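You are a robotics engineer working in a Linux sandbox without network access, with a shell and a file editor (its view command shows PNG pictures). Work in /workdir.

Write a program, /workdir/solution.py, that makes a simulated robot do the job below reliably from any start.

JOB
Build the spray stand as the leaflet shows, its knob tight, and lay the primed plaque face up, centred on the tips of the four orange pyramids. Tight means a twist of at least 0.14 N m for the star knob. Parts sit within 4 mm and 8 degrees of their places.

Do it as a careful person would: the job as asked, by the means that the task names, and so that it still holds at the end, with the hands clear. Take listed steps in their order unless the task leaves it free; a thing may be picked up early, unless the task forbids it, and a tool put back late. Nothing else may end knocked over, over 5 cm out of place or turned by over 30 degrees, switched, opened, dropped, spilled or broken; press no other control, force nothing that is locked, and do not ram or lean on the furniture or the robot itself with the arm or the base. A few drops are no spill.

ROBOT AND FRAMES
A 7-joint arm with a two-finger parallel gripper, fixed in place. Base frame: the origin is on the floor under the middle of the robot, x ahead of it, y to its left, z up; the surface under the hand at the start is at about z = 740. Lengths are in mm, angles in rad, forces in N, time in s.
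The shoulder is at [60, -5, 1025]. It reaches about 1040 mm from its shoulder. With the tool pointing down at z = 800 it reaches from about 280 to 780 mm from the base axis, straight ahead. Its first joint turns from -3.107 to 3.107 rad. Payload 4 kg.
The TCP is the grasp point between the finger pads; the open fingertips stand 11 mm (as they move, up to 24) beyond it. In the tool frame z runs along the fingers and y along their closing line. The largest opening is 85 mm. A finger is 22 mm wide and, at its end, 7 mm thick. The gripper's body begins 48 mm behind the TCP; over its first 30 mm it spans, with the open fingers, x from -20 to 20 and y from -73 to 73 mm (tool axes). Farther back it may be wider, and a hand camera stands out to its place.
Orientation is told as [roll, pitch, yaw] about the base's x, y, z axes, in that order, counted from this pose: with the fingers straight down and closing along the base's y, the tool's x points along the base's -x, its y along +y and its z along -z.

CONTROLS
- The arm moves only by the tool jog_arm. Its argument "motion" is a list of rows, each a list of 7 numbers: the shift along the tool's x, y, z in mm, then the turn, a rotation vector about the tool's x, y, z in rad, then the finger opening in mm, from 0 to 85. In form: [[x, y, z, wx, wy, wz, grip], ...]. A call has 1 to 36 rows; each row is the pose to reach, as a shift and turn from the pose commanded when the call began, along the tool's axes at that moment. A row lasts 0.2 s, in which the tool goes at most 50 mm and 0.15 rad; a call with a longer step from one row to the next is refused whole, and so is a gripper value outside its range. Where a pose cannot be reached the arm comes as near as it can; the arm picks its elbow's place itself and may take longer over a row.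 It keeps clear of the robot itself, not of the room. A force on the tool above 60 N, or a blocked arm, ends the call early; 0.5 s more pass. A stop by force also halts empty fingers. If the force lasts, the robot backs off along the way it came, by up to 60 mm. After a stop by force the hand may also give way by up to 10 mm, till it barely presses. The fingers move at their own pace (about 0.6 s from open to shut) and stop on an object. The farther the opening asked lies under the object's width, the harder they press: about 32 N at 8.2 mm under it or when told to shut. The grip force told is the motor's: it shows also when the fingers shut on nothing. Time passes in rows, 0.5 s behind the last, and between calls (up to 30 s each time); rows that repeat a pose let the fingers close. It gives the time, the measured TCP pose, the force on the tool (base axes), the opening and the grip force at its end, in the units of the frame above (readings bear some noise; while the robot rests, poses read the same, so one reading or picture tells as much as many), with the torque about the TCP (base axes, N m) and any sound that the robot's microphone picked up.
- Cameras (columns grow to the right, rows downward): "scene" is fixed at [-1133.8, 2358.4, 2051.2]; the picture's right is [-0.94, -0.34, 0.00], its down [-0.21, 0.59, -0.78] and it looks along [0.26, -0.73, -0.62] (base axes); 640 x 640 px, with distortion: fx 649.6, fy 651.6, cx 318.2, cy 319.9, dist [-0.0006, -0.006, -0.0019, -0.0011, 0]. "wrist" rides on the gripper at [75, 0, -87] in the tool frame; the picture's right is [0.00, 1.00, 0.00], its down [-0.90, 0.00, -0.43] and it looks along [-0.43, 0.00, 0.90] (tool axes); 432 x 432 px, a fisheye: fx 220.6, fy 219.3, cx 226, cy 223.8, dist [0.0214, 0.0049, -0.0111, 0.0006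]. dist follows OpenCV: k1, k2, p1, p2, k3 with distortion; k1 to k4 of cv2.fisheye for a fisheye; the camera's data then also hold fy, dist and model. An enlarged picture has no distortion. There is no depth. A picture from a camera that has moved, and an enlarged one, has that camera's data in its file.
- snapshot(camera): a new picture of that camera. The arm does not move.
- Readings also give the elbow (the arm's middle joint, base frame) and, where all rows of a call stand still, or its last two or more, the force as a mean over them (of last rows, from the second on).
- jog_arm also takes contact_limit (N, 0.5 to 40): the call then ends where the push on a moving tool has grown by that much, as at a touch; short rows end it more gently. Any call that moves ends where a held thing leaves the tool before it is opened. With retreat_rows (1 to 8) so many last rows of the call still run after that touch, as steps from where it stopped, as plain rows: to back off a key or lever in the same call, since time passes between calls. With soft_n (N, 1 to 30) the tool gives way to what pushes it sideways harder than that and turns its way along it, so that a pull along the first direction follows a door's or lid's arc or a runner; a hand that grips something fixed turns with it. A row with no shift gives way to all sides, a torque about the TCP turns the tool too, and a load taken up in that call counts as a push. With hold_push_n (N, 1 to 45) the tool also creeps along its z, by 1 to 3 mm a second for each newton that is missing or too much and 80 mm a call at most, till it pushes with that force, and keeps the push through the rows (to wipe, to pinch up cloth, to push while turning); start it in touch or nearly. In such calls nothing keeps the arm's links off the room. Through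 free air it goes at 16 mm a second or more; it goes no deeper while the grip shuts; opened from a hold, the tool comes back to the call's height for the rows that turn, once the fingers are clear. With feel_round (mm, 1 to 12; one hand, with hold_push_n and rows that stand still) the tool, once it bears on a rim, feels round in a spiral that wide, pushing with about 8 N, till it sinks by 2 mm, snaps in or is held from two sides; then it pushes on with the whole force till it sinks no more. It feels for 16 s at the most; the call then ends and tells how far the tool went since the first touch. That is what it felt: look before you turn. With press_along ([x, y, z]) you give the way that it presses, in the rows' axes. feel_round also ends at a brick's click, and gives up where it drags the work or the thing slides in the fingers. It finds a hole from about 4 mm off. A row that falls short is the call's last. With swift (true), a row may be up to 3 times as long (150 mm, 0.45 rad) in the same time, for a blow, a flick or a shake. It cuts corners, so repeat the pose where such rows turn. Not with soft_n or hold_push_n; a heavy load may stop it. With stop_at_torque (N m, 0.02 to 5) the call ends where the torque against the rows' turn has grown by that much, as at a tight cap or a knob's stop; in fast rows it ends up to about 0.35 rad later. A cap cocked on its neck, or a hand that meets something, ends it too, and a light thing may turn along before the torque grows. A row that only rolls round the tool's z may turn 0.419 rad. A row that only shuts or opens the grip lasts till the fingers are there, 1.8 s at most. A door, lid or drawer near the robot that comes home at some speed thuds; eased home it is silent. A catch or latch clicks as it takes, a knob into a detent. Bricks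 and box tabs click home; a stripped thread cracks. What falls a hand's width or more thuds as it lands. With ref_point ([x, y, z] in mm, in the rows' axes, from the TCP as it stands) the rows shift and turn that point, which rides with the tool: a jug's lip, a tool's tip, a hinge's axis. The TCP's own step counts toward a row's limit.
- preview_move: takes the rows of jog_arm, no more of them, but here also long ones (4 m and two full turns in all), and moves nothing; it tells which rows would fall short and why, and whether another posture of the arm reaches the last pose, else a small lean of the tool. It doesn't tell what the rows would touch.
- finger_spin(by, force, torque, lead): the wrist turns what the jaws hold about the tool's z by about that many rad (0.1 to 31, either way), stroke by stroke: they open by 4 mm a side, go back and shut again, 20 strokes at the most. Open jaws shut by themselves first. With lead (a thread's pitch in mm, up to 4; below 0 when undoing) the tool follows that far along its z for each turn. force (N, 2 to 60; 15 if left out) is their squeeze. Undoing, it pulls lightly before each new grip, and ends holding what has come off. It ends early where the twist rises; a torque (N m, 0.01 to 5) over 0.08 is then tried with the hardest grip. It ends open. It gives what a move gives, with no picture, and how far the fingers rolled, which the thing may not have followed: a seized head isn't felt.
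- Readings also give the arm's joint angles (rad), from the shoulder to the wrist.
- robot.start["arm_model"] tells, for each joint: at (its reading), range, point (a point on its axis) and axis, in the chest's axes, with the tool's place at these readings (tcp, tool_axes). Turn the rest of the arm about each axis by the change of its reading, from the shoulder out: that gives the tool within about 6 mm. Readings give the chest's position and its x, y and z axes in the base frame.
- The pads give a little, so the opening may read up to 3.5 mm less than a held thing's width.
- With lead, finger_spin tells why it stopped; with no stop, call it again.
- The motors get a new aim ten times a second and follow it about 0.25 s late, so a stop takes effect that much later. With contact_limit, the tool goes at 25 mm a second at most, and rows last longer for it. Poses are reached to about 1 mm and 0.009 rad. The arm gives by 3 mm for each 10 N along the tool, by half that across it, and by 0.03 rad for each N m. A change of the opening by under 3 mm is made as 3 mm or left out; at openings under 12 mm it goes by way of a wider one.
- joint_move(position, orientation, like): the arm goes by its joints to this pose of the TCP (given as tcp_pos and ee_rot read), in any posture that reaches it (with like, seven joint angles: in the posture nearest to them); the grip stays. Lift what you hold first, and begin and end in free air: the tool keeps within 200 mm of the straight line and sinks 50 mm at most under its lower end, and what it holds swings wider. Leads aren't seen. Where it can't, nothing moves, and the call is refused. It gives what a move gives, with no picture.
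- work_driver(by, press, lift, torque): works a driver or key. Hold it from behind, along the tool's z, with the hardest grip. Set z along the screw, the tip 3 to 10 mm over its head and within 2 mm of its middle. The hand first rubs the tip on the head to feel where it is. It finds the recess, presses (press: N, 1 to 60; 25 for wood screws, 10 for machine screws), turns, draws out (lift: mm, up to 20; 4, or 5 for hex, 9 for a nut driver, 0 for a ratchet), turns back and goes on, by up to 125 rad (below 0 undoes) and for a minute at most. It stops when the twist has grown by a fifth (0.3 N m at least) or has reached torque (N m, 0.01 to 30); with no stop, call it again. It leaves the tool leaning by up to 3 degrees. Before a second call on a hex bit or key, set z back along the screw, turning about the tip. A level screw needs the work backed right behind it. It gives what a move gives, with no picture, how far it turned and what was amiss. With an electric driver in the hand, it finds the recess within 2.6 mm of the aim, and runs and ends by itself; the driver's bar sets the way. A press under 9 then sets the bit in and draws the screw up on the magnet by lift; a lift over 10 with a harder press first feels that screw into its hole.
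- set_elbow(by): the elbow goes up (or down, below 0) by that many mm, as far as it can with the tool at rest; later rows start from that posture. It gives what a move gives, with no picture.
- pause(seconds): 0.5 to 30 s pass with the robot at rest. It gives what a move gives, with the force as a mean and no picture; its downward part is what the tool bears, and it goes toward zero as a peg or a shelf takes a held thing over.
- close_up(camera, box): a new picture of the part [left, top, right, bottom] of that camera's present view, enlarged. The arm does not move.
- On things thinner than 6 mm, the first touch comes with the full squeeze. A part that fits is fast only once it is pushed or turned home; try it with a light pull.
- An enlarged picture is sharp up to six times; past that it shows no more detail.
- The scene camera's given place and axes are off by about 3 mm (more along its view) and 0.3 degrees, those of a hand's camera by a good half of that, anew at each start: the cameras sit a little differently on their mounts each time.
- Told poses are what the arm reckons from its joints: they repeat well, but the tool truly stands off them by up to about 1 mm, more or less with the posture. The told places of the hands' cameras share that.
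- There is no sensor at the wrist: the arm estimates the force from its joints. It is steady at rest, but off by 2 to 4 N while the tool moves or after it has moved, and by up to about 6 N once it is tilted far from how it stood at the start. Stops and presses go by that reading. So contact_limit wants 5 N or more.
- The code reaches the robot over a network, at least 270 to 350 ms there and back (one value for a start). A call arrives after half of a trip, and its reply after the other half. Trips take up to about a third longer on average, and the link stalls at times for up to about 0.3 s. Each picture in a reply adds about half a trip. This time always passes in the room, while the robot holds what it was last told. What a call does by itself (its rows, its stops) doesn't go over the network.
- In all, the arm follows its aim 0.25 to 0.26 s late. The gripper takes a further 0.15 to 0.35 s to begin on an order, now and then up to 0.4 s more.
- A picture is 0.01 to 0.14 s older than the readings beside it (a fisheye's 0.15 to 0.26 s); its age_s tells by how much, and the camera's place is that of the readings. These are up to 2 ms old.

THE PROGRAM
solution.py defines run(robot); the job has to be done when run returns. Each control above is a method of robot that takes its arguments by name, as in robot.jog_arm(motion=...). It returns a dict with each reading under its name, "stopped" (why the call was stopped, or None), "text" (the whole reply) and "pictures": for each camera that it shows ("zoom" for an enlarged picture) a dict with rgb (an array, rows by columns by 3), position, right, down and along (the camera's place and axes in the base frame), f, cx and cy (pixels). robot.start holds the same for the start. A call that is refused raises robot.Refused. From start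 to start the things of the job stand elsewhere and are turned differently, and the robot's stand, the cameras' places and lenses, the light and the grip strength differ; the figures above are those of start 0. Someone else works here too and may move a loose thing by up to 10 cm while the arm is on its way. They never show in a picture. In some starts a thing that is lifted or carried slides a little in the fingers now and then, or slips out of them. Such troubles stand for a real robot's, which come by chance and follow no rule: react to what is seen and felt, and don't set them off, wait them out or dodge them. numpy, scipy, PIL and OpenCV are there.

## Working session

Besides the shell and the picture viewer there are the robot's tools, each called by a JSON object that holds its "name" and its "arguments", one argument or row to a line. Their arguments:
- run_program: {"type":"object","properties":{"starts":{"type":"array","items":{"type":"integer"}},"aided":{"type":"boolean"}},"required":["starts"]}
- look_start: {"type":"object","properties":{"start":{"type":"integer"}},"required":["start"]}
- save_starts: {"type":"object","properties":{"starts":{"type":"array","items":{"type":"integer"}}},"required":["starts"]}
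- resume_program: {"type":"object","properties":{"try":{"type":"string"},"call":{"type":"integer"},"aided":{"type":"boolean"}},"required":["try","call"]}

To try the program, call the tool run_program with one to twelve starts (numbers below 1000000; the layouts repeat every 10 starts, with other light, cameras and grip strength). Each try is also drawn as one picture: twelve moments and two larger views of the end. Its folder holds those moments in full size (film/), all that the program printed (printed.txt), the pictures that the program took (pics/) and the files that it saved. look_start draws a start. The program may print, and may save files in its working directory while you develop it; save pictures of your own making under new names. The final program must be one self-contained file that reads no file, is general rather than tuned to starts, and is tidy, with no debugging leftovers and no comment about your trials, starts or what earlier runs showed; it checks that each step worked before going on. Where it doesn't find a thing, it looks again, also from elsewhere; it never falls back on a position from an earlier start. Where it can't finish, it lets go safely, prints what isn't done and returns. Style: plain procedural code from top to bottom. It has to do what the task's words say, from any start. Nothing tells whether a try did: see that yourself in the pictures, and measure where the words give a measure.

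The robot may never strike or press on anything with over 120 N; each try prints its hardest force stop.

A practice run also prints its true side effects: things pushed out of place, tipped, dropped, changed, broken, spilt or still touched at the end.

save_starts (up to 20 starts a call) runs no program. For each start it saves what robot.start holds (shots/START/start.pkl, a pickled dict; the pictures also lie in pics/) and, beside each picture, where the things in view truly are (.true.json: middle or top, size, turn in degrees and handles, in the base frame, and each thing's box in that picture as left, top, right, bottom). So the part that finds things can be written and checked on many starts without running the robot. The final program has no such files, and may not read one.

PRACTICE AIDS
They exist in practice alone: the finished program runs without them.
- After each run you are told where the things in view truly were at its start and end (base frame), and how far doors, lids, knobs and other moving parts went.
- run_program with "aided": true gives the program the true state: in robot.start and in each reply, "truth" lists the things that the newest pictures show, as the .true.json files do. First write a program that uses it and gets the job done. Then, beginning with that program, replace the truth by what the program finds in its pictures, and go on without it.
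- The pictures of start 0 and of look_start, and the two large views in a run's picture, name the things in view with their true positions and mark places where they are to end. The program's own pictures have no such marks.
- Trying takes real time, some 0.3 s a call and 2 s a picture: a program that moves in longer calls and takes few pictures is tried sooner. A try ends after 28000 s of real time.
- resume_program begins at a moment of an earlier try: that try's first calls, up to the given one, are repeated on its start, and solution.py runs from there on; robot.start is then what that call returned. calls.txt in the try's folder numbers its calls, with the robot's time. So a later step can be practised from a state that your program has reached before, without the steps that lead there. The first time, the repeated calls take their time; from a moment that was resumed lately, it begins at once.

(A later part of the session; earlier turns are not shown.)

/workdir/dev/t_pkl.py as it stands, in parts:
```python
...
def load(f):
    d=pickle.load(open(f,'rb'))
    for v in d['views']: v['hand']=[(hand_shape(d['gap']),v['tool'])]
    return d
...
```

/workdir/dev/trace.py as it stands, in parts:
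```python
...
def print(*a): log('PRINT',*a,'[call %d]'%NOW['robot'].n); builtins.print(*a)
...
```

{"name": "run_program", "arguments": {
  "starts": [94,95,96,97,98,99,100,101,102,103,104,105]
}}

```text
start 94: the program ran to its end; ended at 1104 s after 485 calls; force stops 0; side effects: none; picture: runs/061_start94/film.png
truly, at the start (base frame, mm): square column middle [505.0, -440.0, 780.0], turned -54.0 degrees; blue cross arm middle [627.0, 55.0, 765.0], turned 0.0 degrees; white cross arm middle [627.0, 170.0, 771.0], turned 0.0 degrees; orange pyramid middle [552.0, -42.0, 778.0], turned 120.0 degrees; orange pyramid middle [457.0, -223.0, 774.0], turned 66.0 degrees; orange pyramid middle [663.0, -330.0, 778.0], turned -108.0 degrees; orange pyramid middle [734.0, -54.0, 778.0], turned -121.0 degrees; primed plaque middle [672.0, -510.0, 784.0], turned -90.0 degrees; star knob middle [457.0, -521.0, 757.0], turned 109.0 degrees; stand foot middle [627.0, -200.0, 807.0], turned -90.0 degrees; spray kit board middle [627.0, -200.0, 757.0], turned -90.0 degrees
truly, at the end (base frame, mm): square column middle [627.0, -199.0, 790.0], turned -135.0 degrees; blue cross arm middle [627.0, -200.0, 825.0], turned -45.0 degrees; white cross arm middle [627.0, -200.0, 831.0], turned 44.0 degrees; orange pyramid middle [565.0, -143.0, 853.0], turned 149.0 degrees; orange pyramid middle [678.0, -143.0, 853.0], turned 150.0 degrees; orange pyramid middle [573.0, -261.0, 853.0], turned -90.0 degrees; orange pyramid middle [686.0, -261.0, 853.0], turned -90.0 degrees; primed plaque middle [628.0, -199.0, 886.0], turned -90.0 degrees; star knob middle [627.0, -200.0, 856.0], turned 33.0 degrees; stand foot middle [627.0, -200.0, 807.0], turned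 -90.0 degrees; spray kit board middle [627.0, -200.0, 757.0], turned -90.0 degrees
truly, parts that move: brown carton front bottom flap turns from 90 (shut) to 0 (open) degrees: 0 at the start, 0 to 0 on the way, 0 at the end
Setback: the white arm slipped in the fingers.
Setback: the pyramid doesn't sit in the fingers as it should.
Setback: the plaque slipped in the fingers.
Done: the stand is built, its knob is tight and the plaque lies on the pyramids.

start 95: the program ran to its end; ended at 861 s after 356 calls; force stops 0; side effects: none; picture: runs/061_start95/film.png
truly, at the start (base frame, mm): square column middle [424.0, -335.0, 757.0], turned 110.0 degrees; blue cross arm middle [627.0, 255.0, 765.0], turned 0.0 degrees; white cross arm middle [627.0, 370.0, 771.0], turned 0.0 degrees; orange pyramid middle [552.0, 158.0, 778.0], turned 120.0 degrees; orange pyramid middle [504.0, 25.0, 778.0], turned -104.0 degrees; orange pyramid middle [752.0, -157.0, 778.0], turned 21.0 degrees; orange pyramid middle [762.0, -27.0, 778.0], turned -90.0 degrees; primed plaque middle [672.0, -310.0, 784.0], turned -90.0 degrees; star knob middle [523.0, -435.0, 753.0], turned -9.0 degrees; stand foot middle [627.0, 0.0, 807.0], turned -90.0 degrees; spray kit board middle [627.0, 0.0, 757.0], turned -90.0 degrees
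truly, at the end (base frame, mm): blue cross arm middle [628.0, 0.0, 825.0], turned -45.0 degrees; white cross arm middle [628.0, 0.0, 831.0], turned 45.0 degrees; orange pyramid middle [678.0, 56.0, 853.0], turned 151.0 degrees; orange pyramid middle [573.0, 50.0, 853.0], turned -90.0 degrees; orange pyramid middle [688.0, -51.0, 853.0], turned 31.0 degrees; orange pyramid middle [574.0, -62.0, 853.0], turned -90.0 degrees; primed plaque middle [629.0, 0.0, 886.0], turned -90.0 degrees; star knob middle [627.0, 0.0, 856.0], turned 15.0 degrees; stand foot middle [627.0, 0.0, 807.0], turned -90.0 degrees; spray kit board middle [627.0, 0.0, 757.0], turned -90.0 degrees
Done: the stand is built, its knob is tight and the plaque lies on the pyramids.

start 96: the program ran to its end; ended at 815 s after 317 calls; force stops 0; side effects: none; picture: runs/061_start96/film.png
truly, at the start (base frame, mm): square column middle [438.0, -304.0, 765.0], turned -166.0 degrees; blue cross arm middle [627.0, 205.0, 765.0], turned 0.0 degrees; white cross arm middle [627.0, 320.0, 771.0], turned 0.0 degrees; orange pyramid middle [552.0, 108.0, 778.0], turned 120.0 degrees; orange pyramid middle [410.0, -105.0, 763.0], turned 141.0 degrees; orange pyramid middle [771.0, -84.0, 778.0], turned -81.0 degrees; orange pyramid middle [689.0, 70.0, 778.0], turned -75.0 degrees; primed plaque middle [672.0, -360.0, 784.0], turned -90.0 degrees; star knob middle [453.0, -436.0, 753.0], turned 88.0 degrees; stand foot middle [627.0, -50.0, 807.0], turned -90.0 degrees; spray kit board middle [627.0, -50.0, 757.0], turned -90.0 degrees
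truly, at the end (base frame, mm): square column middle [627.0, -49.0, 790.0], turned 135.0 degrees; blue cross arm middle [627.0, -50.0, 825.0], turned -45.0 degrees; white cross arm middle [627.0, -50.0, 831.0], turned 45.0 degrees; orange pyramid middle [677.0, 7.0, 853.0], turned 150.0 degrees; orange pyramid middle [574.0, -101.0, 853.0], turned 31.0 degrees; orange pyramid middle [687.0, -111.0, 853.0], turned -90.0 degrees; orange pyramid middle [573.0, 1.0, 853.0], turned -90.0 degrees; primed plaque middle [627.0, -50.0, 886.0], turned -90.0 degrees; star knob middle [627.0, -50.0, 856.0], turned -150.0 degrees; stand foot middle [627.0, -50.0, 807.0], turned -90.0 degrees; spray kit board middle [627.0, -50.0, 757.0], turned -90.0 degrees
truly, parts that move: brown carton right bottom flap turns from 90 (shut) to 0 (open) degrees: -0 at the start, -0 to -0 on the way, -0 at the end; brown carton back bottom flap turns from 90 (shut) to 0 (open) degrees: 0 at the start, 0 to 0 on the way, 0 at the end; brown carton front bottom flap turns from 90 (shut) to 0 (open) degrees: 0 at the start, 0 to 0 on the way, 0 at the end; brown carton left bottom flap turns from 90 (shut) to 0 (open) degrees: 0 at the start, 0 to 0 on the way, 0 at the end
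Done: the stand is built, its knob is tight and the plaque lies on the pyramids.

start 97: the program ran to its end; ended at 834 s after 356 calls; force stops 0; side effects: none; picture: runs/061_start97/film.png
truly, at the start (base frame, mm): square column middle [410.0, -478.0, 757.0], turned -119.0 degrees; blue cross arm middle [627.0, 105.0, 765.0], turned 0.0 degrees; white cross arm middle [627.0, 220.0, 771.0], turned 0.0 degrees; orange pyramid middle [552.0, 8.0, 778.0], turned 120.0 degrees; orange pyramid middle [509.0, -108.0, 778.0], turned 15.0 degrees; orange pyramid middle [742.0, -277.0, 778.0], turned -167.0 degrees; orange pyramid middle [596.0, -269.0, 778.0], turned -148.0 degrees; primed plaque middle [672.0, -460.0, 784.0], turned -90.0 degrees; star knob middle [449.0, -373.0, 749.0], turned -50.0 degrees; stand foot middle [627.0, -150.0, 807.0], turned -90.0 degrees; spray kit board middle [627.0, -150.0, 757.0], turned -90.0 degrees
truly, at the end (base frame, mm): square column middle [627.0, -150.0, 790.0], turned 135.0 degrees; blue cross arm middle [627.0, -150.0, 825.0], turned -45.0 degrees; white cross arm middle [627.0, -151.0, 831.0], turned 45.0 degrees; orange pyramid middle [677.0, -95.0, 853.0], turned 150.0 degrees; orange pyramid middle [573.0, -99.0, 853.0], turned -90.0 degrees; orange pyramid middle [678.0, -207.0, 853.0], turned 150.0 degrees; orange pyramid middle [564.0, -207.0, 853.0], turned 150.0 degrees; primed plaque middle [627.0, -151.0, 886.0], turned -90.0 degrees; star knob middle [627.0, -150.0, 856.0], turned -89.0 degrees; stand foot middle [627.0, -150.0, 807.0], turned -90.0 degrees; spray kit board middle [627.0, -150.0, 757.0], turned -90.0 degrees
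Done: the stand is built, its knob is tight and the plaque lies on the pyramids.

start 98: the program ran to its end; ended at 854 s after 344 calls; force stops 0; side effects: none; picture: runs/061_start98/film.png
truly, at the start (base frame, mm): square column middle [27.0, -643.0, 765.0], turned -111.0 degrees; blue cross arm middle [553.0, -405.0, 765.0], turned -45.0 degrees; white cross arm middle [634.0, -323.0, 771.0], turned -45.0 degrees; orange pyramid middle [431.0, -420.0, 778.0], turned 75.0 degrees; orange pyramid middle [161.0, -596.0, 778.0], turned 89.0 degrees; orange pyramid middle [435.0, -695.0, 778.0], turned -136.0 degrees; orange pyramid middle [507.0, -497.0, 778.0], turned 146.0 degrees; primed plaque middle [185.0, -836.0, 784.0], turned -135.0 degrees; star knob middle [17.0, -724.0, 764.0], turned -159.0 degrees; stand foot middle [373.0, -585.0, 807.0], turned -135.0 degrees; spray kit board middle [373.0, -585.0, 757.0], turned -135.0 degrees
truly, at the end (base frame, mm): blue cross arm middle [373.0, -585.0, 825.0], turned -90.0 degrees; white cross arm middle [372.0, -586.0, 831.0], turned 0.0 degrees; orange pyramid middle [369.0, -661.0, 853.0], turned 105.0 degrees; orange pyramid middle [291.0, -591.0, 853.0], turned -135.0 degrees; orange pyramid middle [449.0, -581.0, 853.0], turned 104.0 degrees; primed plaque middle [372.0, -587.0, 886.0], turned -135.0 degrees; star knob middle [373.0, -585.0, 856.0], turned -112.0 degrees; stand foot middle [373.0, -585.0, 807.0], turned -135.0 degrees; spray kit board middle [373.0, -585.0, 757.0], turned -135.0 degrees
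Setback: the knob slipped in the fingers.
Setback: the pyramid is not where it was.
Done: the stand is built, its knob is tight and the plaque lies on the pyramids.

start 99: the program ran to its end; ended at 852 s after 349 calls; force stops 0; side effects: none; picture: runs/061_start99/film.png
truly, at the start (base frame, mm): square column middle [152.0, -520.0, 765.0], turned -80.0 degrees; blue cross arm middle [624.0, -334.0, 765.0], turned -45.0 degrees; white cross arm middle [705.0, -253.0, 771.0], turned -45.0 degrees; orange pyramid middle [502.0, -349.0, 778.0], turned 75.0 degrees; orange pyramid middle [341.0, -353.0, 767.0], turned 77.0 degrees; orange pyramid middle [458.0, -673.0, 778.0], turned -135.0 degrees; orange pyramid middle [572.0, -459.0, 778.0], turned 24.0 degrees; primed plaque middle [256.0, -765.0, 784.0], turned -135.0 degrees; star knob middle [149.0, -715.0, 764.0], turned -7.0 degrees
truly, at the end (base frame, mm): blue cross arm middle [444.0, -514.0, 825.0], turned -90.0 degrees; white cross arm middle [443.0, -514.0, 831.0], turned 0.0 degrees; orange pyramid middle [519.0, -510.0, 853.0], turned 106.0 degrees; orange pyramid middle [448.0, -593.0, 853.0], turned -15.0 degrees; orange pyramid middle [362.0, -519.0, 853.0], turned -135.0 degrees; orange pyramid middle [449.0, -433.0, 853.0], turned -15.0 degrees; primed plaque middle [442.0, -514.0, 886.0], turned -135.0 degrees; star knob middle [443.0, -514.0, 856.0], turned 68.0 degrees; stand foot middle [443.0, -514.0, 807.0], turned -135.0 degrees; spray kit board middle [443.0, -514.0, 757.0], turned -135.0 degrees
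Done: the stand is built, its knob is tight and the plaque lies on the pyramids.

start 100: the program ran to its end; ended at 778 s after 311 calls; force stops 0; side effects: none; picture: runs/061_start100/film.png
truly, at the start (base frame, mm): square column middle [512.0, -385.0, 780.0], turned 33.0 degrees; blue cross arm middle [627.0, 205.0, 765.0], turned 0.0 degrees; white cross arm middle [627.0, 320.0, 771.0], turned 0.0 degrees; orange pyramid middle [552.0, 108.0, 778.0], turned 120.0 degrees; orange pyramid middle [448.0, -72.0, 767.0], turned 117.0 degrees; orange pyramid middle [766.0, -223.0, 778.0], turned -58.0 degrees; orange pyramid middle [690.0, 74.0, 778.0], turned 121.0 degrees; primed plaque middle [672.0, -360.0, 784.0], turned -90.0 degrees; star knob middle [431.0, -427.0, 749.0], turned 26.0 degrees; stand foot middle [627.0, -50.0, 807.0], turned -90.0 degrees; spray kit board middle [627.0, -50.0, 757.0], turned -90.0 degrees
truly, at the end (base frame, mm): blue cross arm middle [627.0, -50.0, 825.0], turned -46.0 degrees; white cross arm middle [628.0, -50.0, 831.0], turned 45.0 degrees; orange pyramid middle [678.0, 7.0, 853.0], turned 149.0 degrees; orange pyramid middle [575.0, -100.0, 853.0], turned 30.0 degrees; orange pyramid middle [686.0, -112.0, 853.0], turned -90.0 degrees; orange pyramid middle [575.0, 13.0, 853.0], turned 30.0 degrees; primed plaque middle [629.0, -49.0, 886.0], turned -90.0 degrees; star knob middle [627.0, -50.0, 856.0], turned -88.0 degrees; stand foot middle [627.0, -50.0, 807.0], turned -90.0 degrees; spray kit board middle [627.0, -50.0, 757.0], turned -90.0 degrees
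Done: the stand is built, its knob is tight and the plaque lies on the pyramids.

start 101: the program ran to its end; ended at 967 s after 410 calls; force stops 0; side effects: none; picture: runs/061_start101/film.png
truly, at the start (base frame, mm): square column middle [416.0, -354.0, 765.0], turned -171.0 degrees; blue cross arm middle [627.0, 205.0, 765.0], turned 0.0 degrees; white cross arm middle [627.0, 320.0, 771.0], turned 0.0 degrees; orange pyramid middle [552.0, 108.0, 778.0], turned 120.0 degrees; orange pyramid middle [512.0, -47.0, 778.0], turned -174.0 degrees; orange pyramid middle [709.0, -222.0, 778.0], turned 15.0 degrees; orange pyramid middle [747.0, -63.0, 778.0], turned -157.0 degrees; primed plaque middle [672.0, -360.0, 784.0], turned -90.0 degrees; star knob middle [436.0, -277.0, 749.0], turned 95.0 degrees
truly, at the end (base frame, mm): blue cross arm middle [627.0, -50.0, 825.0], turned -45.0 degrees; white cross arm middle [628.0, -50.0, 831.0], turned 45.0 degrees; orange pyramid middle [565.0, 6.0, 853.0], turned 150.0 degrees; orange pyramid middle [678.0, -108.0, 853.0], turned 151.0 degrees; orange pyramid middle [686.0, 1.0, 853.0], turned -90.0 degrees; orange pyramid middle [565.0, -107.0, 853.0], turned 150.0 degrees; primed plaque middle [629.0, -49.0, 886.0], turned -90.0 degrees; star knob middle [627.0, -50.0, 856.0], turned 93.0 degrees; stand foot middle [627.0, -50.0, 807.0], turned -90.0 degrees; spray kit board middle [627.0, -50.0, 757.0], turned -90.0 degrees
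Setback: the pyramid slipped in the fingers.
Setback: the blue arm slipped in the fingers.
Setback: the knob slipped in the fingers.
Done: the stand is built, its knob is tight and the plaque lies on the pyramids.

start 102: the program ran to its end; ended at 840 s after 345 calls; force stops 0; side effects: none; picture: runs/061_start102/film.png
truly, at the start (base frame, mm): square column middle [472.0, -624.0, 757.0], turned 9.0 degrees; blue cross arm middle [627.0, 105.0, 765.0], turned 0.0 degrees; white cross arm middle [627.0, 220.0, 771.0], turned 0.0 degrees; orange pyramid middle [552.0, 8.0, 778.0], turned 120.0 degrees; orange pyramid middle [408.0, -301.0, 763.0], turned 175.0 degrees; orange pyramid middle [773.0, -232.0, 776.0], turned 127.0 degrees; orange pyramid middle [757.0, -42.0, 778.0], turned -161.0 degrees; primed plaque middle [672.0, -460.0, 784.0], turned -90.0 degrees; star knob middle [424.0, -417.0, 749.0], turned -27.0 degrees; stand foot middle [627.0, -150.0, 807.0], turned -90.0 degrees; spray kit board middle [627.0, -150.0, 757.0], turned -90.0 degrees
truly, at the end (base frame, mm): blue cross arm middle [626.0, -150.0, 825.0], turned -45.0 degrees; white cross arm middle [626.0, -150.0, 831.0], turned 45.0 degrees; orange pyramid middle [564.0, -93.0, 853.0], turned 151.0 degrees; orange pyramid middle [676.0, -206.0, 853.0], turned 150.0 degrees; orange pyramid middle [563.0, -206.0, 853.0], turned 150.0 degrees; orange pyramid middle [676.0, -93.0, 853.0], turned 150.0 degrees; primed plaque middle [627.0, -150.0, 886.0], turned -90.0 degrees; star knob middle [627.0, -150.0, 856.0], turned 46.0 degrees; stand foot middle [627.0, -150.0, 807.0], turned -90.0 degrees; spray kit board middle [627.0, -150.0, 757.0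], turned -90.0 degrees
Setback: the column is not where it was.
Done: the stand is built, its knob is tight and the plaque lies on the pyramids.

start 103: the program ran to its end; ended at 772 s after 316 calls; force stops 0; side effects: none; picture: runs/061_start103/film.png
truly, at the start (base frame, mm): square column middle [490.0, -262.0, 780.0], turned -36.0 degrees; blue cross arm middle [627.0, 205.0, 765.0], turned 0.0 degrees; white cross arm middle [627.0, 320.0, 771.0], turned 0.0 degrees; orange pyramid middle [552.0, 108.0, 778.0], turned 120.0 degrees; orange pyramid middle [497.0, 16.0, 778.0], turned -2.0 degrees; orange pyramid middle [659.0, -198.0, 778.0], turned -103.0 degrees; orange pyramid middle [697.0, 83.0, 778.0], turned -39.0 degrees; primed plaque middle [672.0, -360.0, 784.0], turned -90.0 degrees; star knob middle [452.0, -334.0, 752.0], turned 70.0 degrees; stand foot middle [627.0, -50.0, 807.0], turned -90.0 degrees; spray kit board middle [627.0, -50.0, 757.0], turned -90.0 degrees
truly, at the end (base frame, mm): square column middle [627.0, -49.0, 790.0], turned -45.0 degrees; blue cross arm middle [627.0, -50.0, 825.0], turned -45.0 degrees; white cross arm middle [627.0, -49.0, 831.0], turned 45.0 degrees; orange pyramid middle [564.0, -106.0, 853.0], turned 150.0 degrees; orange pyramid middle [574.0, 12.0, 853.0], turned 29.0 degrees; orange pyramid middle [686.0, -111.0, 853.0], turned -91.0 degrees; orange pyramid middle [686.0, 2.0, 853.0], turned -90.0 degrees; primed plaque middle [626.0, -50.0, 886.0], turned -90.0 degrees; star knob middle [627.0, -50.0, 856.0], turned -151.0 degrees; stand foot middle [627.0, -50.0, 807.0], turned -90.0 degrees; spray kit board middle [627.0, -50.0, 757.0], turned -90.0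 degrees
truly, parts that move: brown carton right bottom flap turns from 90 (shut) to 0 (open) degrees: -0 at the start, -0 to -0 on the way, -0 at the end; brown carton back bottom flap turns from 90 (shut) to 0 (open) degrees: 0 at the start, 0 to 0 on the way, 0 at the end; brown carton front bottom flap turns from 90 (shut) to 0 (open) degrees: 0 at the start, 0 to 0 on the way, 0 at the end; brown carton left bottom flap turns from 90 (shut) to 0 (open) degrees: 0 at the start, 0 to 0 on the way, 0 at the end
Done: the stand is built, its knob is tight and the plaque lies on the pyramids.

start 104: the program ran to its end; ended at 774 s after 318 calls; force stops 0; side effects: none; picture: runs/061_start104/film.png
truly, at the start (base frame, mm): square column middle [505.0, -440.0, 780.0], turned -54.0 degrees; blue cross arm middle [627.0, 55.0, 765.0], turned 0.0 degrees; white cross arm middle [627.0, 170.0, 771.0], turned 0.0 degrees; orange pyramid middle [552.0, -42.0, 778.0], turned 120.0 degrees; orange pyramid middle [457.0, -223.0, 774.0], turned 66.0 degrees; orange pyramid middle [663.0, -330.0, 778.0], turned -108.0 degrees; orange pyramid middle [734.0, -54.0, 778.0], turned -121.0 degrees; primed plaque middle [672.0, -510.0, 784.0], turned -90.0 degrees; star knob middle [457.0, -521.0, 757.0], turned 109.0 degrees; stand foot middle [627.0, -200.0, 807.0], turned -90.0 degrees; spray kit board middle [627.0, -200.0, 757.0], turned -90.0 degrees
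truly, at the end (base frame, mm): square column middle [627.0, -199.0, 790.0], turned -135.0 degrees; blue cross arm middle [627.0, -200.0, 825.0], turned -45.0 degrees; white cross arm middle [628.0, -200.0, 831.0], turned 45.0 degrees; orange pyramid middle [565.0, -143.0, 853.0], turned 149.0 degrees; orange pyramid middle [686.0, -262.0, 853.0], turned -90.0 degrees; orange pyramid middle [567.0, -256.0, 853.0], turned 150.0 degrees; orange pyramid middle [678.0, -143.0, 853.0], turned 150.0 degrees; primed plaque middle [628.0, -200.0, 886.0], turned -90.0 degrees; star knob middle [627.0, -200.0, 856.0], turned 31.0 degrees; stand foot middle [627.0, -200.0, 807.0], turned -90.0 degrees; spray kit board middle [627.0, -200.0, 757.0], turned -90.0 degrees
Done: the stand is built, its knob is tight and the plaque lies on the pyramids.

start 105: the program ran to its end; ended at 854 s after 357 calls; force stops 0; side effects: none; picture: runs/061_start105/film.png
truly, at the start (base frame, mm): square column middle [424.0, -335.0, 757.0], turned 110.0 degrees; blue cross arm middle [627.0, 255.0, 765.0], turned 0.0 degrees; white cross arm middle [627.0, 370.0, 771.0], turned 0.0 degrees; orange pyramid middle [552.0, 158.0, 778.0], turned 120.0 degrees; orange pyramid middle [504.0, 25.0, 778.0], turned -104.0 degrees; orange pyramid middle [752.0, -157.0, 778.0], turned 21.0 degrees; orange pyramid middle [762.0, -27.0, 778.0], turned -90.0 degrees; primed plaque middle [672.0, -310.0, 784.0], turned -90.0 degrees; star knob middle [523.0, -435.0, 753.0], turned -9.0 degrees
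truly, at the end (base frame, mm): square column middle [627.0, 1.0, 790.0], turned -135.0 degrees; blue cross arm middle [628.0, 0.0, 825.0], turned -45.0 degrees; white cross arm middle [627.0, 0.0, 831.0], turned 45.0 degrees; orange pyramid middle [678.0, 58.0, 853.0], turned 150.0 degrees; orange pyramid middle [574.0, 52.0, 853.0], turned -91.0 degrees; orange pyramid middle [687.0, -51.0, 853.0], turned 30.0 degrees; orange pyramid middle [573.0, -51.0, 853.0], turned 29.0 degrees; primed plaque middle [628.0, 0.0, 886.0], turned -90.0 degrees; star knob middle [627.0, 0.0, 856.0], turned -28.0 degrees; stand foot middle [627.0, 0.0, 807.0], turned -90.0 degrees; spray kit board middle [627.0, 0.0, 757.0], turned -90.0 degrees
truly, parts that move: brown carton right bottom flap turns from 90 (shut) to 0 (open) degrees: -0 at the start, -0 to -0 on the way, -0 at the end; brown carton back bottom flap turns from 90 (shut) to 0 (open) degrees: 0 at the start, 0 to 0 on the way, 0 at the end; brown carton front bottom flap turns from 90 (shut) to 0 (open) degrees: 0 at the start, 0 to 0 on the way, 0 at the end; brown carton left bottom flap turns from 90 (shut) to 0 (open) degrees: 0 at the start, 0 to 0 on the way, 0 at the end
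Done: the stand is built, its knob is tight and the plaque lies on the pyramids.
```

```bash
cd /workdir; grep "END" runs/061_start98/log.txt; ls runs/061_start98 | grep jpg | tail -8; grep -n "SLIP\|PRINT\|STEP\|_hold_pyr" runs/061_start94/log.txt | cut -c1-170 | tail -22
```

```text
  854 END foot [372.7 -585.2 755.6 | yaw -135.1 tilt 0.0]
  854 END plaque [372.5 -586.8 876.6 | yaw -135.2 tilt 0.0]
  854 END blue arm [373.0 -585.7 814.7 | yaw 90.1 tilt 0.0]
  854 END white arm [372.5 -585.8 814.8 | yaw -0.4 tilt 0.0]
  854 END column [372.7 -585.2 790.6 | yaw -0.3 tilt 0.0]
  854 END knob [372.3 -585.2 847.7 | yaw -112.4 tilt 0.0]
  854 END pyramid [292.1 -584.7 830.4 | yaw -14.6 tilt 0.0]
  854 END pyramid [372.7 -665.6 829.7 | yaw -15.2 tilt 0.0]
  854 END pyramid [371.9 -505.8 830.2 | yaw -136.0 tilt 0.0]
  854 END pyramid [453.4 -586.3 830.1 | yaw -135.5 tilt 0.0]
v048_locate_pyramid.jpg
v049_near_pyramid.jpg
v050_hold_pyramid.jpg
v051_near_stand.jpg
v052_locate_pyramid.jpg
v053_near_plaque.jpg
v054_hold_plaque.jpg
v055_locate_plaque.jpg
102:  438 ==== STEP park ['pyramid'] after call 213
110:  465 v033_hold_pyramid share 0.54 [388.1 -340.8 765.9 | yaw 88.2 tilt 1.6] d [ 0.2  0.1 -0.5] rot [-1.5 -0.7 -1.7] n 1 gap 30.1
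114:  472 v034_hold_pyramid share 0.68 [385.2 -340.4 763.1 | yaw 91.7 tilt 4.4] d [-2.2  1.  -3.2] rot [-4.2  0.1  1.8] n 1 gap 30.1
115:  475 v035_hold_pyramid share 0.81 [388.2 -340.5 767.6 | yaw 90.4 tilt 0.4] d [ 1.  -0.8  1.4] rot [-0.3  0.4  0.2] n 1 gap 30.1
123:  489 ==== STEP slip_over_post ['white arm'] after call 241
141:  531 ==== STEP screw_on_knob [] after call 269
165:  788 ==== STEP set_pyramids [] after call 311
173:  814 v049_hold_pyramid share 0.78 [682.5 -257.2 855.6 | yaw 29.5 tilt 0.7] d [-0.4 -0.5 -0.3] rot [-0.4  0.4 -0.4] n 1 gap 31.1
187:  849 v053_hold_pyramid share 0.41 [682.4 -142.6 855.8 | yaw -89.2 tilt 1.5] d [-1.1  0.7  0.3] rot [ 1.4 -0.4  1.1] n 1 gap 29.0
188:  849 PRINT Setback: the pyramid doesn't sit in the fingers as it should. [call 342]
189:  849 ==== STEP put_down [] after call 342
194:  879 ==== STEP set_pyramids [] after call 356
202:  900 v057_hold_pyramid share 0.74 [683.9 -142.8 856.0 | yaw -89.6 tilt 0.5] d [-0.2  0.4  0.4] rot [0.7 0.1 0.5] n 1 gap 31.1
216:  936 v061_hold_pyramid share 0.78 [570.3 -255.3 856.0 | yaw -89.6 tilt 0.7] d [-0.3  0.5 -0.1] rot [ 0.7 -0.2  0.3] n 1 gap 29.7
230:  974 v065_hold_pyramid share 0.75 [569.5 -143.4 856.2 | yaw -90.7 tilt 0.2] d [-0.5  0.1 -0. ] rot [-0.3  0.  -0.7] n 1 gap 31.1
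237:  988 ==== STEP lay_plaque [] after call 420
245: 1004 SLIP at [689.5, -356.5, 870.8] gap 0.0 stopped in row 10: the held thing left the tool; the commanded pose is now the measured one
246: 1007 PRINT Setback: the plaque slipped in the fingers. [call 430]
247: 1007 ==== STEP put_down [] after call 430
253: 1054 ==== STEP set_pyramids [] after call 456
254: 1054 ==== STEP lay_plaque [] after call 456
268: 1103 PRINT Done: the stand is built, its knob is tight and the plaque lies on the pyramids. [call 485]
```

View /workdir/runs/061_start98/v055_locate_plaque.jpg

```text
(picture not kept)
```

```bash
cd /workdir/runs/061_start94; python3 -c "
import cv2,numpy as np
ims=[cv2.imread(f) for f in ['v033_hold_pyramid.jpg','v034_hold_pyramid.jpg','v053_hold_pyramid.jpg']]
ims=[cv2.resize(i,(int(i.shape[1]*400/i.shape[0]),400)) for i in ims]
cv2.imwrite('/tmp/h.png',np.hstack(ims))"; sed -n 103,122p log.txt | cut -c1-170; ls ../061_start98/pics | tail -5
```

```text
  438 plan pyramid [748.3 -93.3 755.2 | yaw 10.2 tilt 0.0] cost 1.18 lean 0 w 31 46 46 goal [387.9 -340.4 739.9 | yaw 90.0 tilt 0.0] 0.2s
  448   jog 1 None {'contact_limit': 8} err [-0.5 -1.   0.7] F [1.5, -0.4, -0.7] gap 46.5 None
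  448 v032_near_pyramid share 0.85 [748.2 -93.6 755.2 | yaw 10.2 tilt 0.0] d [-0.1 -0.3 -0. ] rot [-0.  0.  0.] n 1 
  450   jog 2 None {'contact_limit': 8} err [ 0.2 -0.1  0.2] F [1.7, 1.1, -0.2] gap 46.5 None
  452   jog 2 None {'contact_limit': 8} err [ 0.1 -0.5  0.7] F [2.3, 1.7, -0.1] gap 46.5 None
  453   jog 2 None {'contact_limit': 8} err [-0.9 -0.3  0.1] F [2.4, 0.6, -1.7] gap 46.5 None
  455   jog 2 0 {} err [-0.1 -0.1  0.8] F [1.2, 2.4, 1.5] gap 31.1 None
  465 v033_hold_pyramid share 0.54 [388.1 -340.8 765.9 | yaw 88.2 tilt 1.6] d [ 0.2  0.1 -0.5] rot [-1.5 -0.7 -1.7] n 1 gap 30.1
  467   jog 2 None {'contact_limit': 6} err [-0.9 -0.3  0.6] F [1.4, -0.2, -1.3] gap 30.1 None
  468   jog 1 None {'contact_limit': 6} err [0.2 0.  0.6] F [1.6, 0.7, -2.0] gap 30.1 None
  469   jog 1 None {'contact_limit': 6} err [ 1.1 -0.4  4.5] F [1.8, 1.1, 0.1] gap 30.1 stopped in row 1: the force on the tool changed by as much as was aske
  472 v034_hold_pyramid share 0.68 [385.2 -340.4 763.1 | yaw 91.7 tilt 4.4] d [-2.2  1.  -3.2] rot [-4.2  0.1  1.8] n 1 gap 30.1
  475 v035_hold_pyramid share 0.81 [388.2 -340.5 767.6 | yaw 90.4 tilt 0.4] d [ 1.  -0.8  1.4] rot [-0.3  0.4  0.2] n 1 gap 30.1
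  477   jog 2 None {'contact_limit': 6} err [-0.7  0.8 -0.2] F [0.7, -0.3, -0.7] gap 30.1 None
  478   jog 1 None {'contact_limit': 6} err [-0.7  0.9 -0. ] F [0.5, 0.4, -0.4] gap 30.1 None
  479   jog 1 None {'contact_limit': 6} err [-0.4  0.7  0.1] F [1.8, -0.1, -1.1] gap 30.1 None
  481   jog 2 46 {} err [-0.4  0.8  0.2] F [1.8, -0.1, -1.2] gap 45.8 None
  489 v036_locate_pyramid share 0.86 [388.7 -340.6 739.9 | yaw 90.0 tilt 0.0] d [ 0.5 -0.1 -0. ] rot [-0.1  0.   0.1] n 2 1s
  489 plan pyramid [535.8 7.2 754.2 | yaw 5.8 tilt 0.0] cost 0.27 lean 0 w 30 45 45 goal [427.4 279.7 739.9 | yaw 150.0 tilt 0.0] 0.1s
  489 plan pyramid [465.2 -229.1 752.0 | yaw -55.5 tilt 19.9] cost 1.10 lean 0 w 31 46 46 goal [367.8 -240.4 739.9 | yaw -150.0 tilt 0.0] 0.1s
385_zoom.png
386_zoom.json
386_zoom.png
388_wrist.json
388_wrist.png
```

View /tmp/h.png

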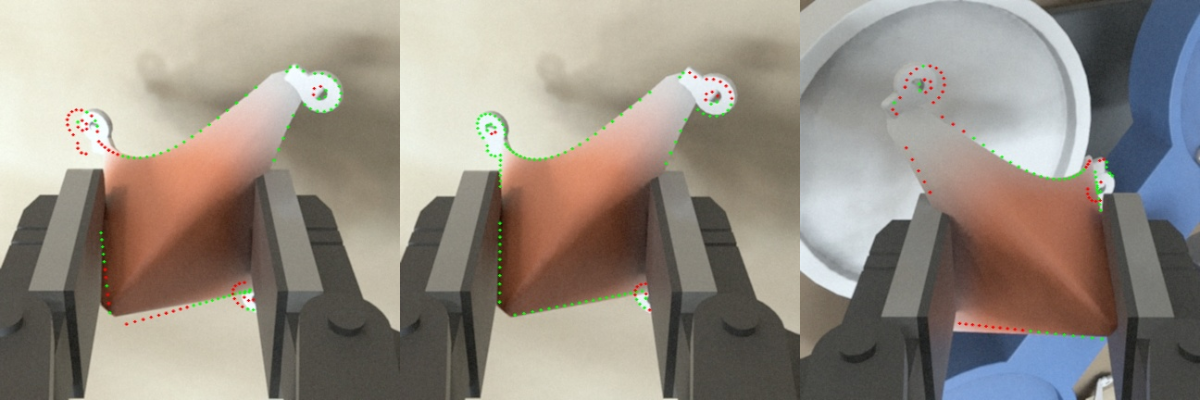

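```bash
cd /workdir; python3 - <<'E'
import pickle,glob,numpy as np
rows=[]
for p in sorted(glob.glob('shots/*/start.pkl')):
    s=pickle.load(open(p,'rb')); n=int(p.split('/')[1])
    w=s['pictures']['wrist']
    rows.append([n%10,*s['chest position'],*s['tcp_pos'],*s['ee_rot'],s['arm_model']['joints'][1]['point'][0] if 'joints' in s['arm_model'] else 0,w['f'],w['rgb'].shape[0]])
r=np.array(rows); np.set_printoptions(precision=1,suppress=True,linewidth=200)
print(len(r))
for k in range(10): print(k,r[r[:,0]==k][:,1:].min(0),r[r[:,0]==k][:,1:].max(0)[[0,1,2,10]])
E
```

```text
170
0 [  -0.2   -0.1 1024.7  360.3 -324.4 1004.7    0.    -0.    -0.     0.   220.6  432. ] [   0.1    0.3 1025.   220.6]
1 [  -0.2   -0.2 1024.6  285.8 -357.9  998.4   -0.    -0.     0.     0.   220.6  432. ] [   0.2    0.2 1024.9  220.6]
2 [  -0.1   -0.3 1024.5  213.1 -407.7  998.6   -0.    -0.     0.     0.   220.6  432. ] [   0.1    0.2 1024.9  220.6]
3 [  -0.2   -0.2 1024.5  342.3 -343.6  996.7   -0.    -0.    -0.     0.   220.6  432. ] [   0.2    0.2 1025.   220.6]
4 [  -0.1   -0.2 1024.7  199.1 -417.3 1000.7   -0.    -0.    -0.     0.   220.6  432. ] [   0.1    0.2 1025.   220.6]
5 [  -0.2   -0.2 1024.6  303.5 -366.5 1012.9   -0.    -0.    -0.     0.   220.6  432. ] [   0.2    0.1 1024.9  220.6]
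6 [  -0.2   -0.1 1024.6  293.5 -354.  1003.2   -0.    -0.     0.     0.   220.6  432. ] [   0.1    0.2 1025.   220.6]
7 [  -0.2   -0.2 1024.6  229.8 -398.3  997.    -0.    -0.    -0.     0.   220.6  432. ] [   0.2    0.2 1025.   220.6]
8 [  -0.2   -0.2 1024.6 -117.8 -455.6 1001.2   -0.    -0.    -0.     0.   220.6  432. ] [   0.2    0.2 1024.9  220.6]
9 [  -0.2   -0.2 1024.6  -22.  -458.1 1005.9   -0.    -0.    -0.     0.   220.6  432. ] [   0.2    0.2 1024.9  220.6]
```

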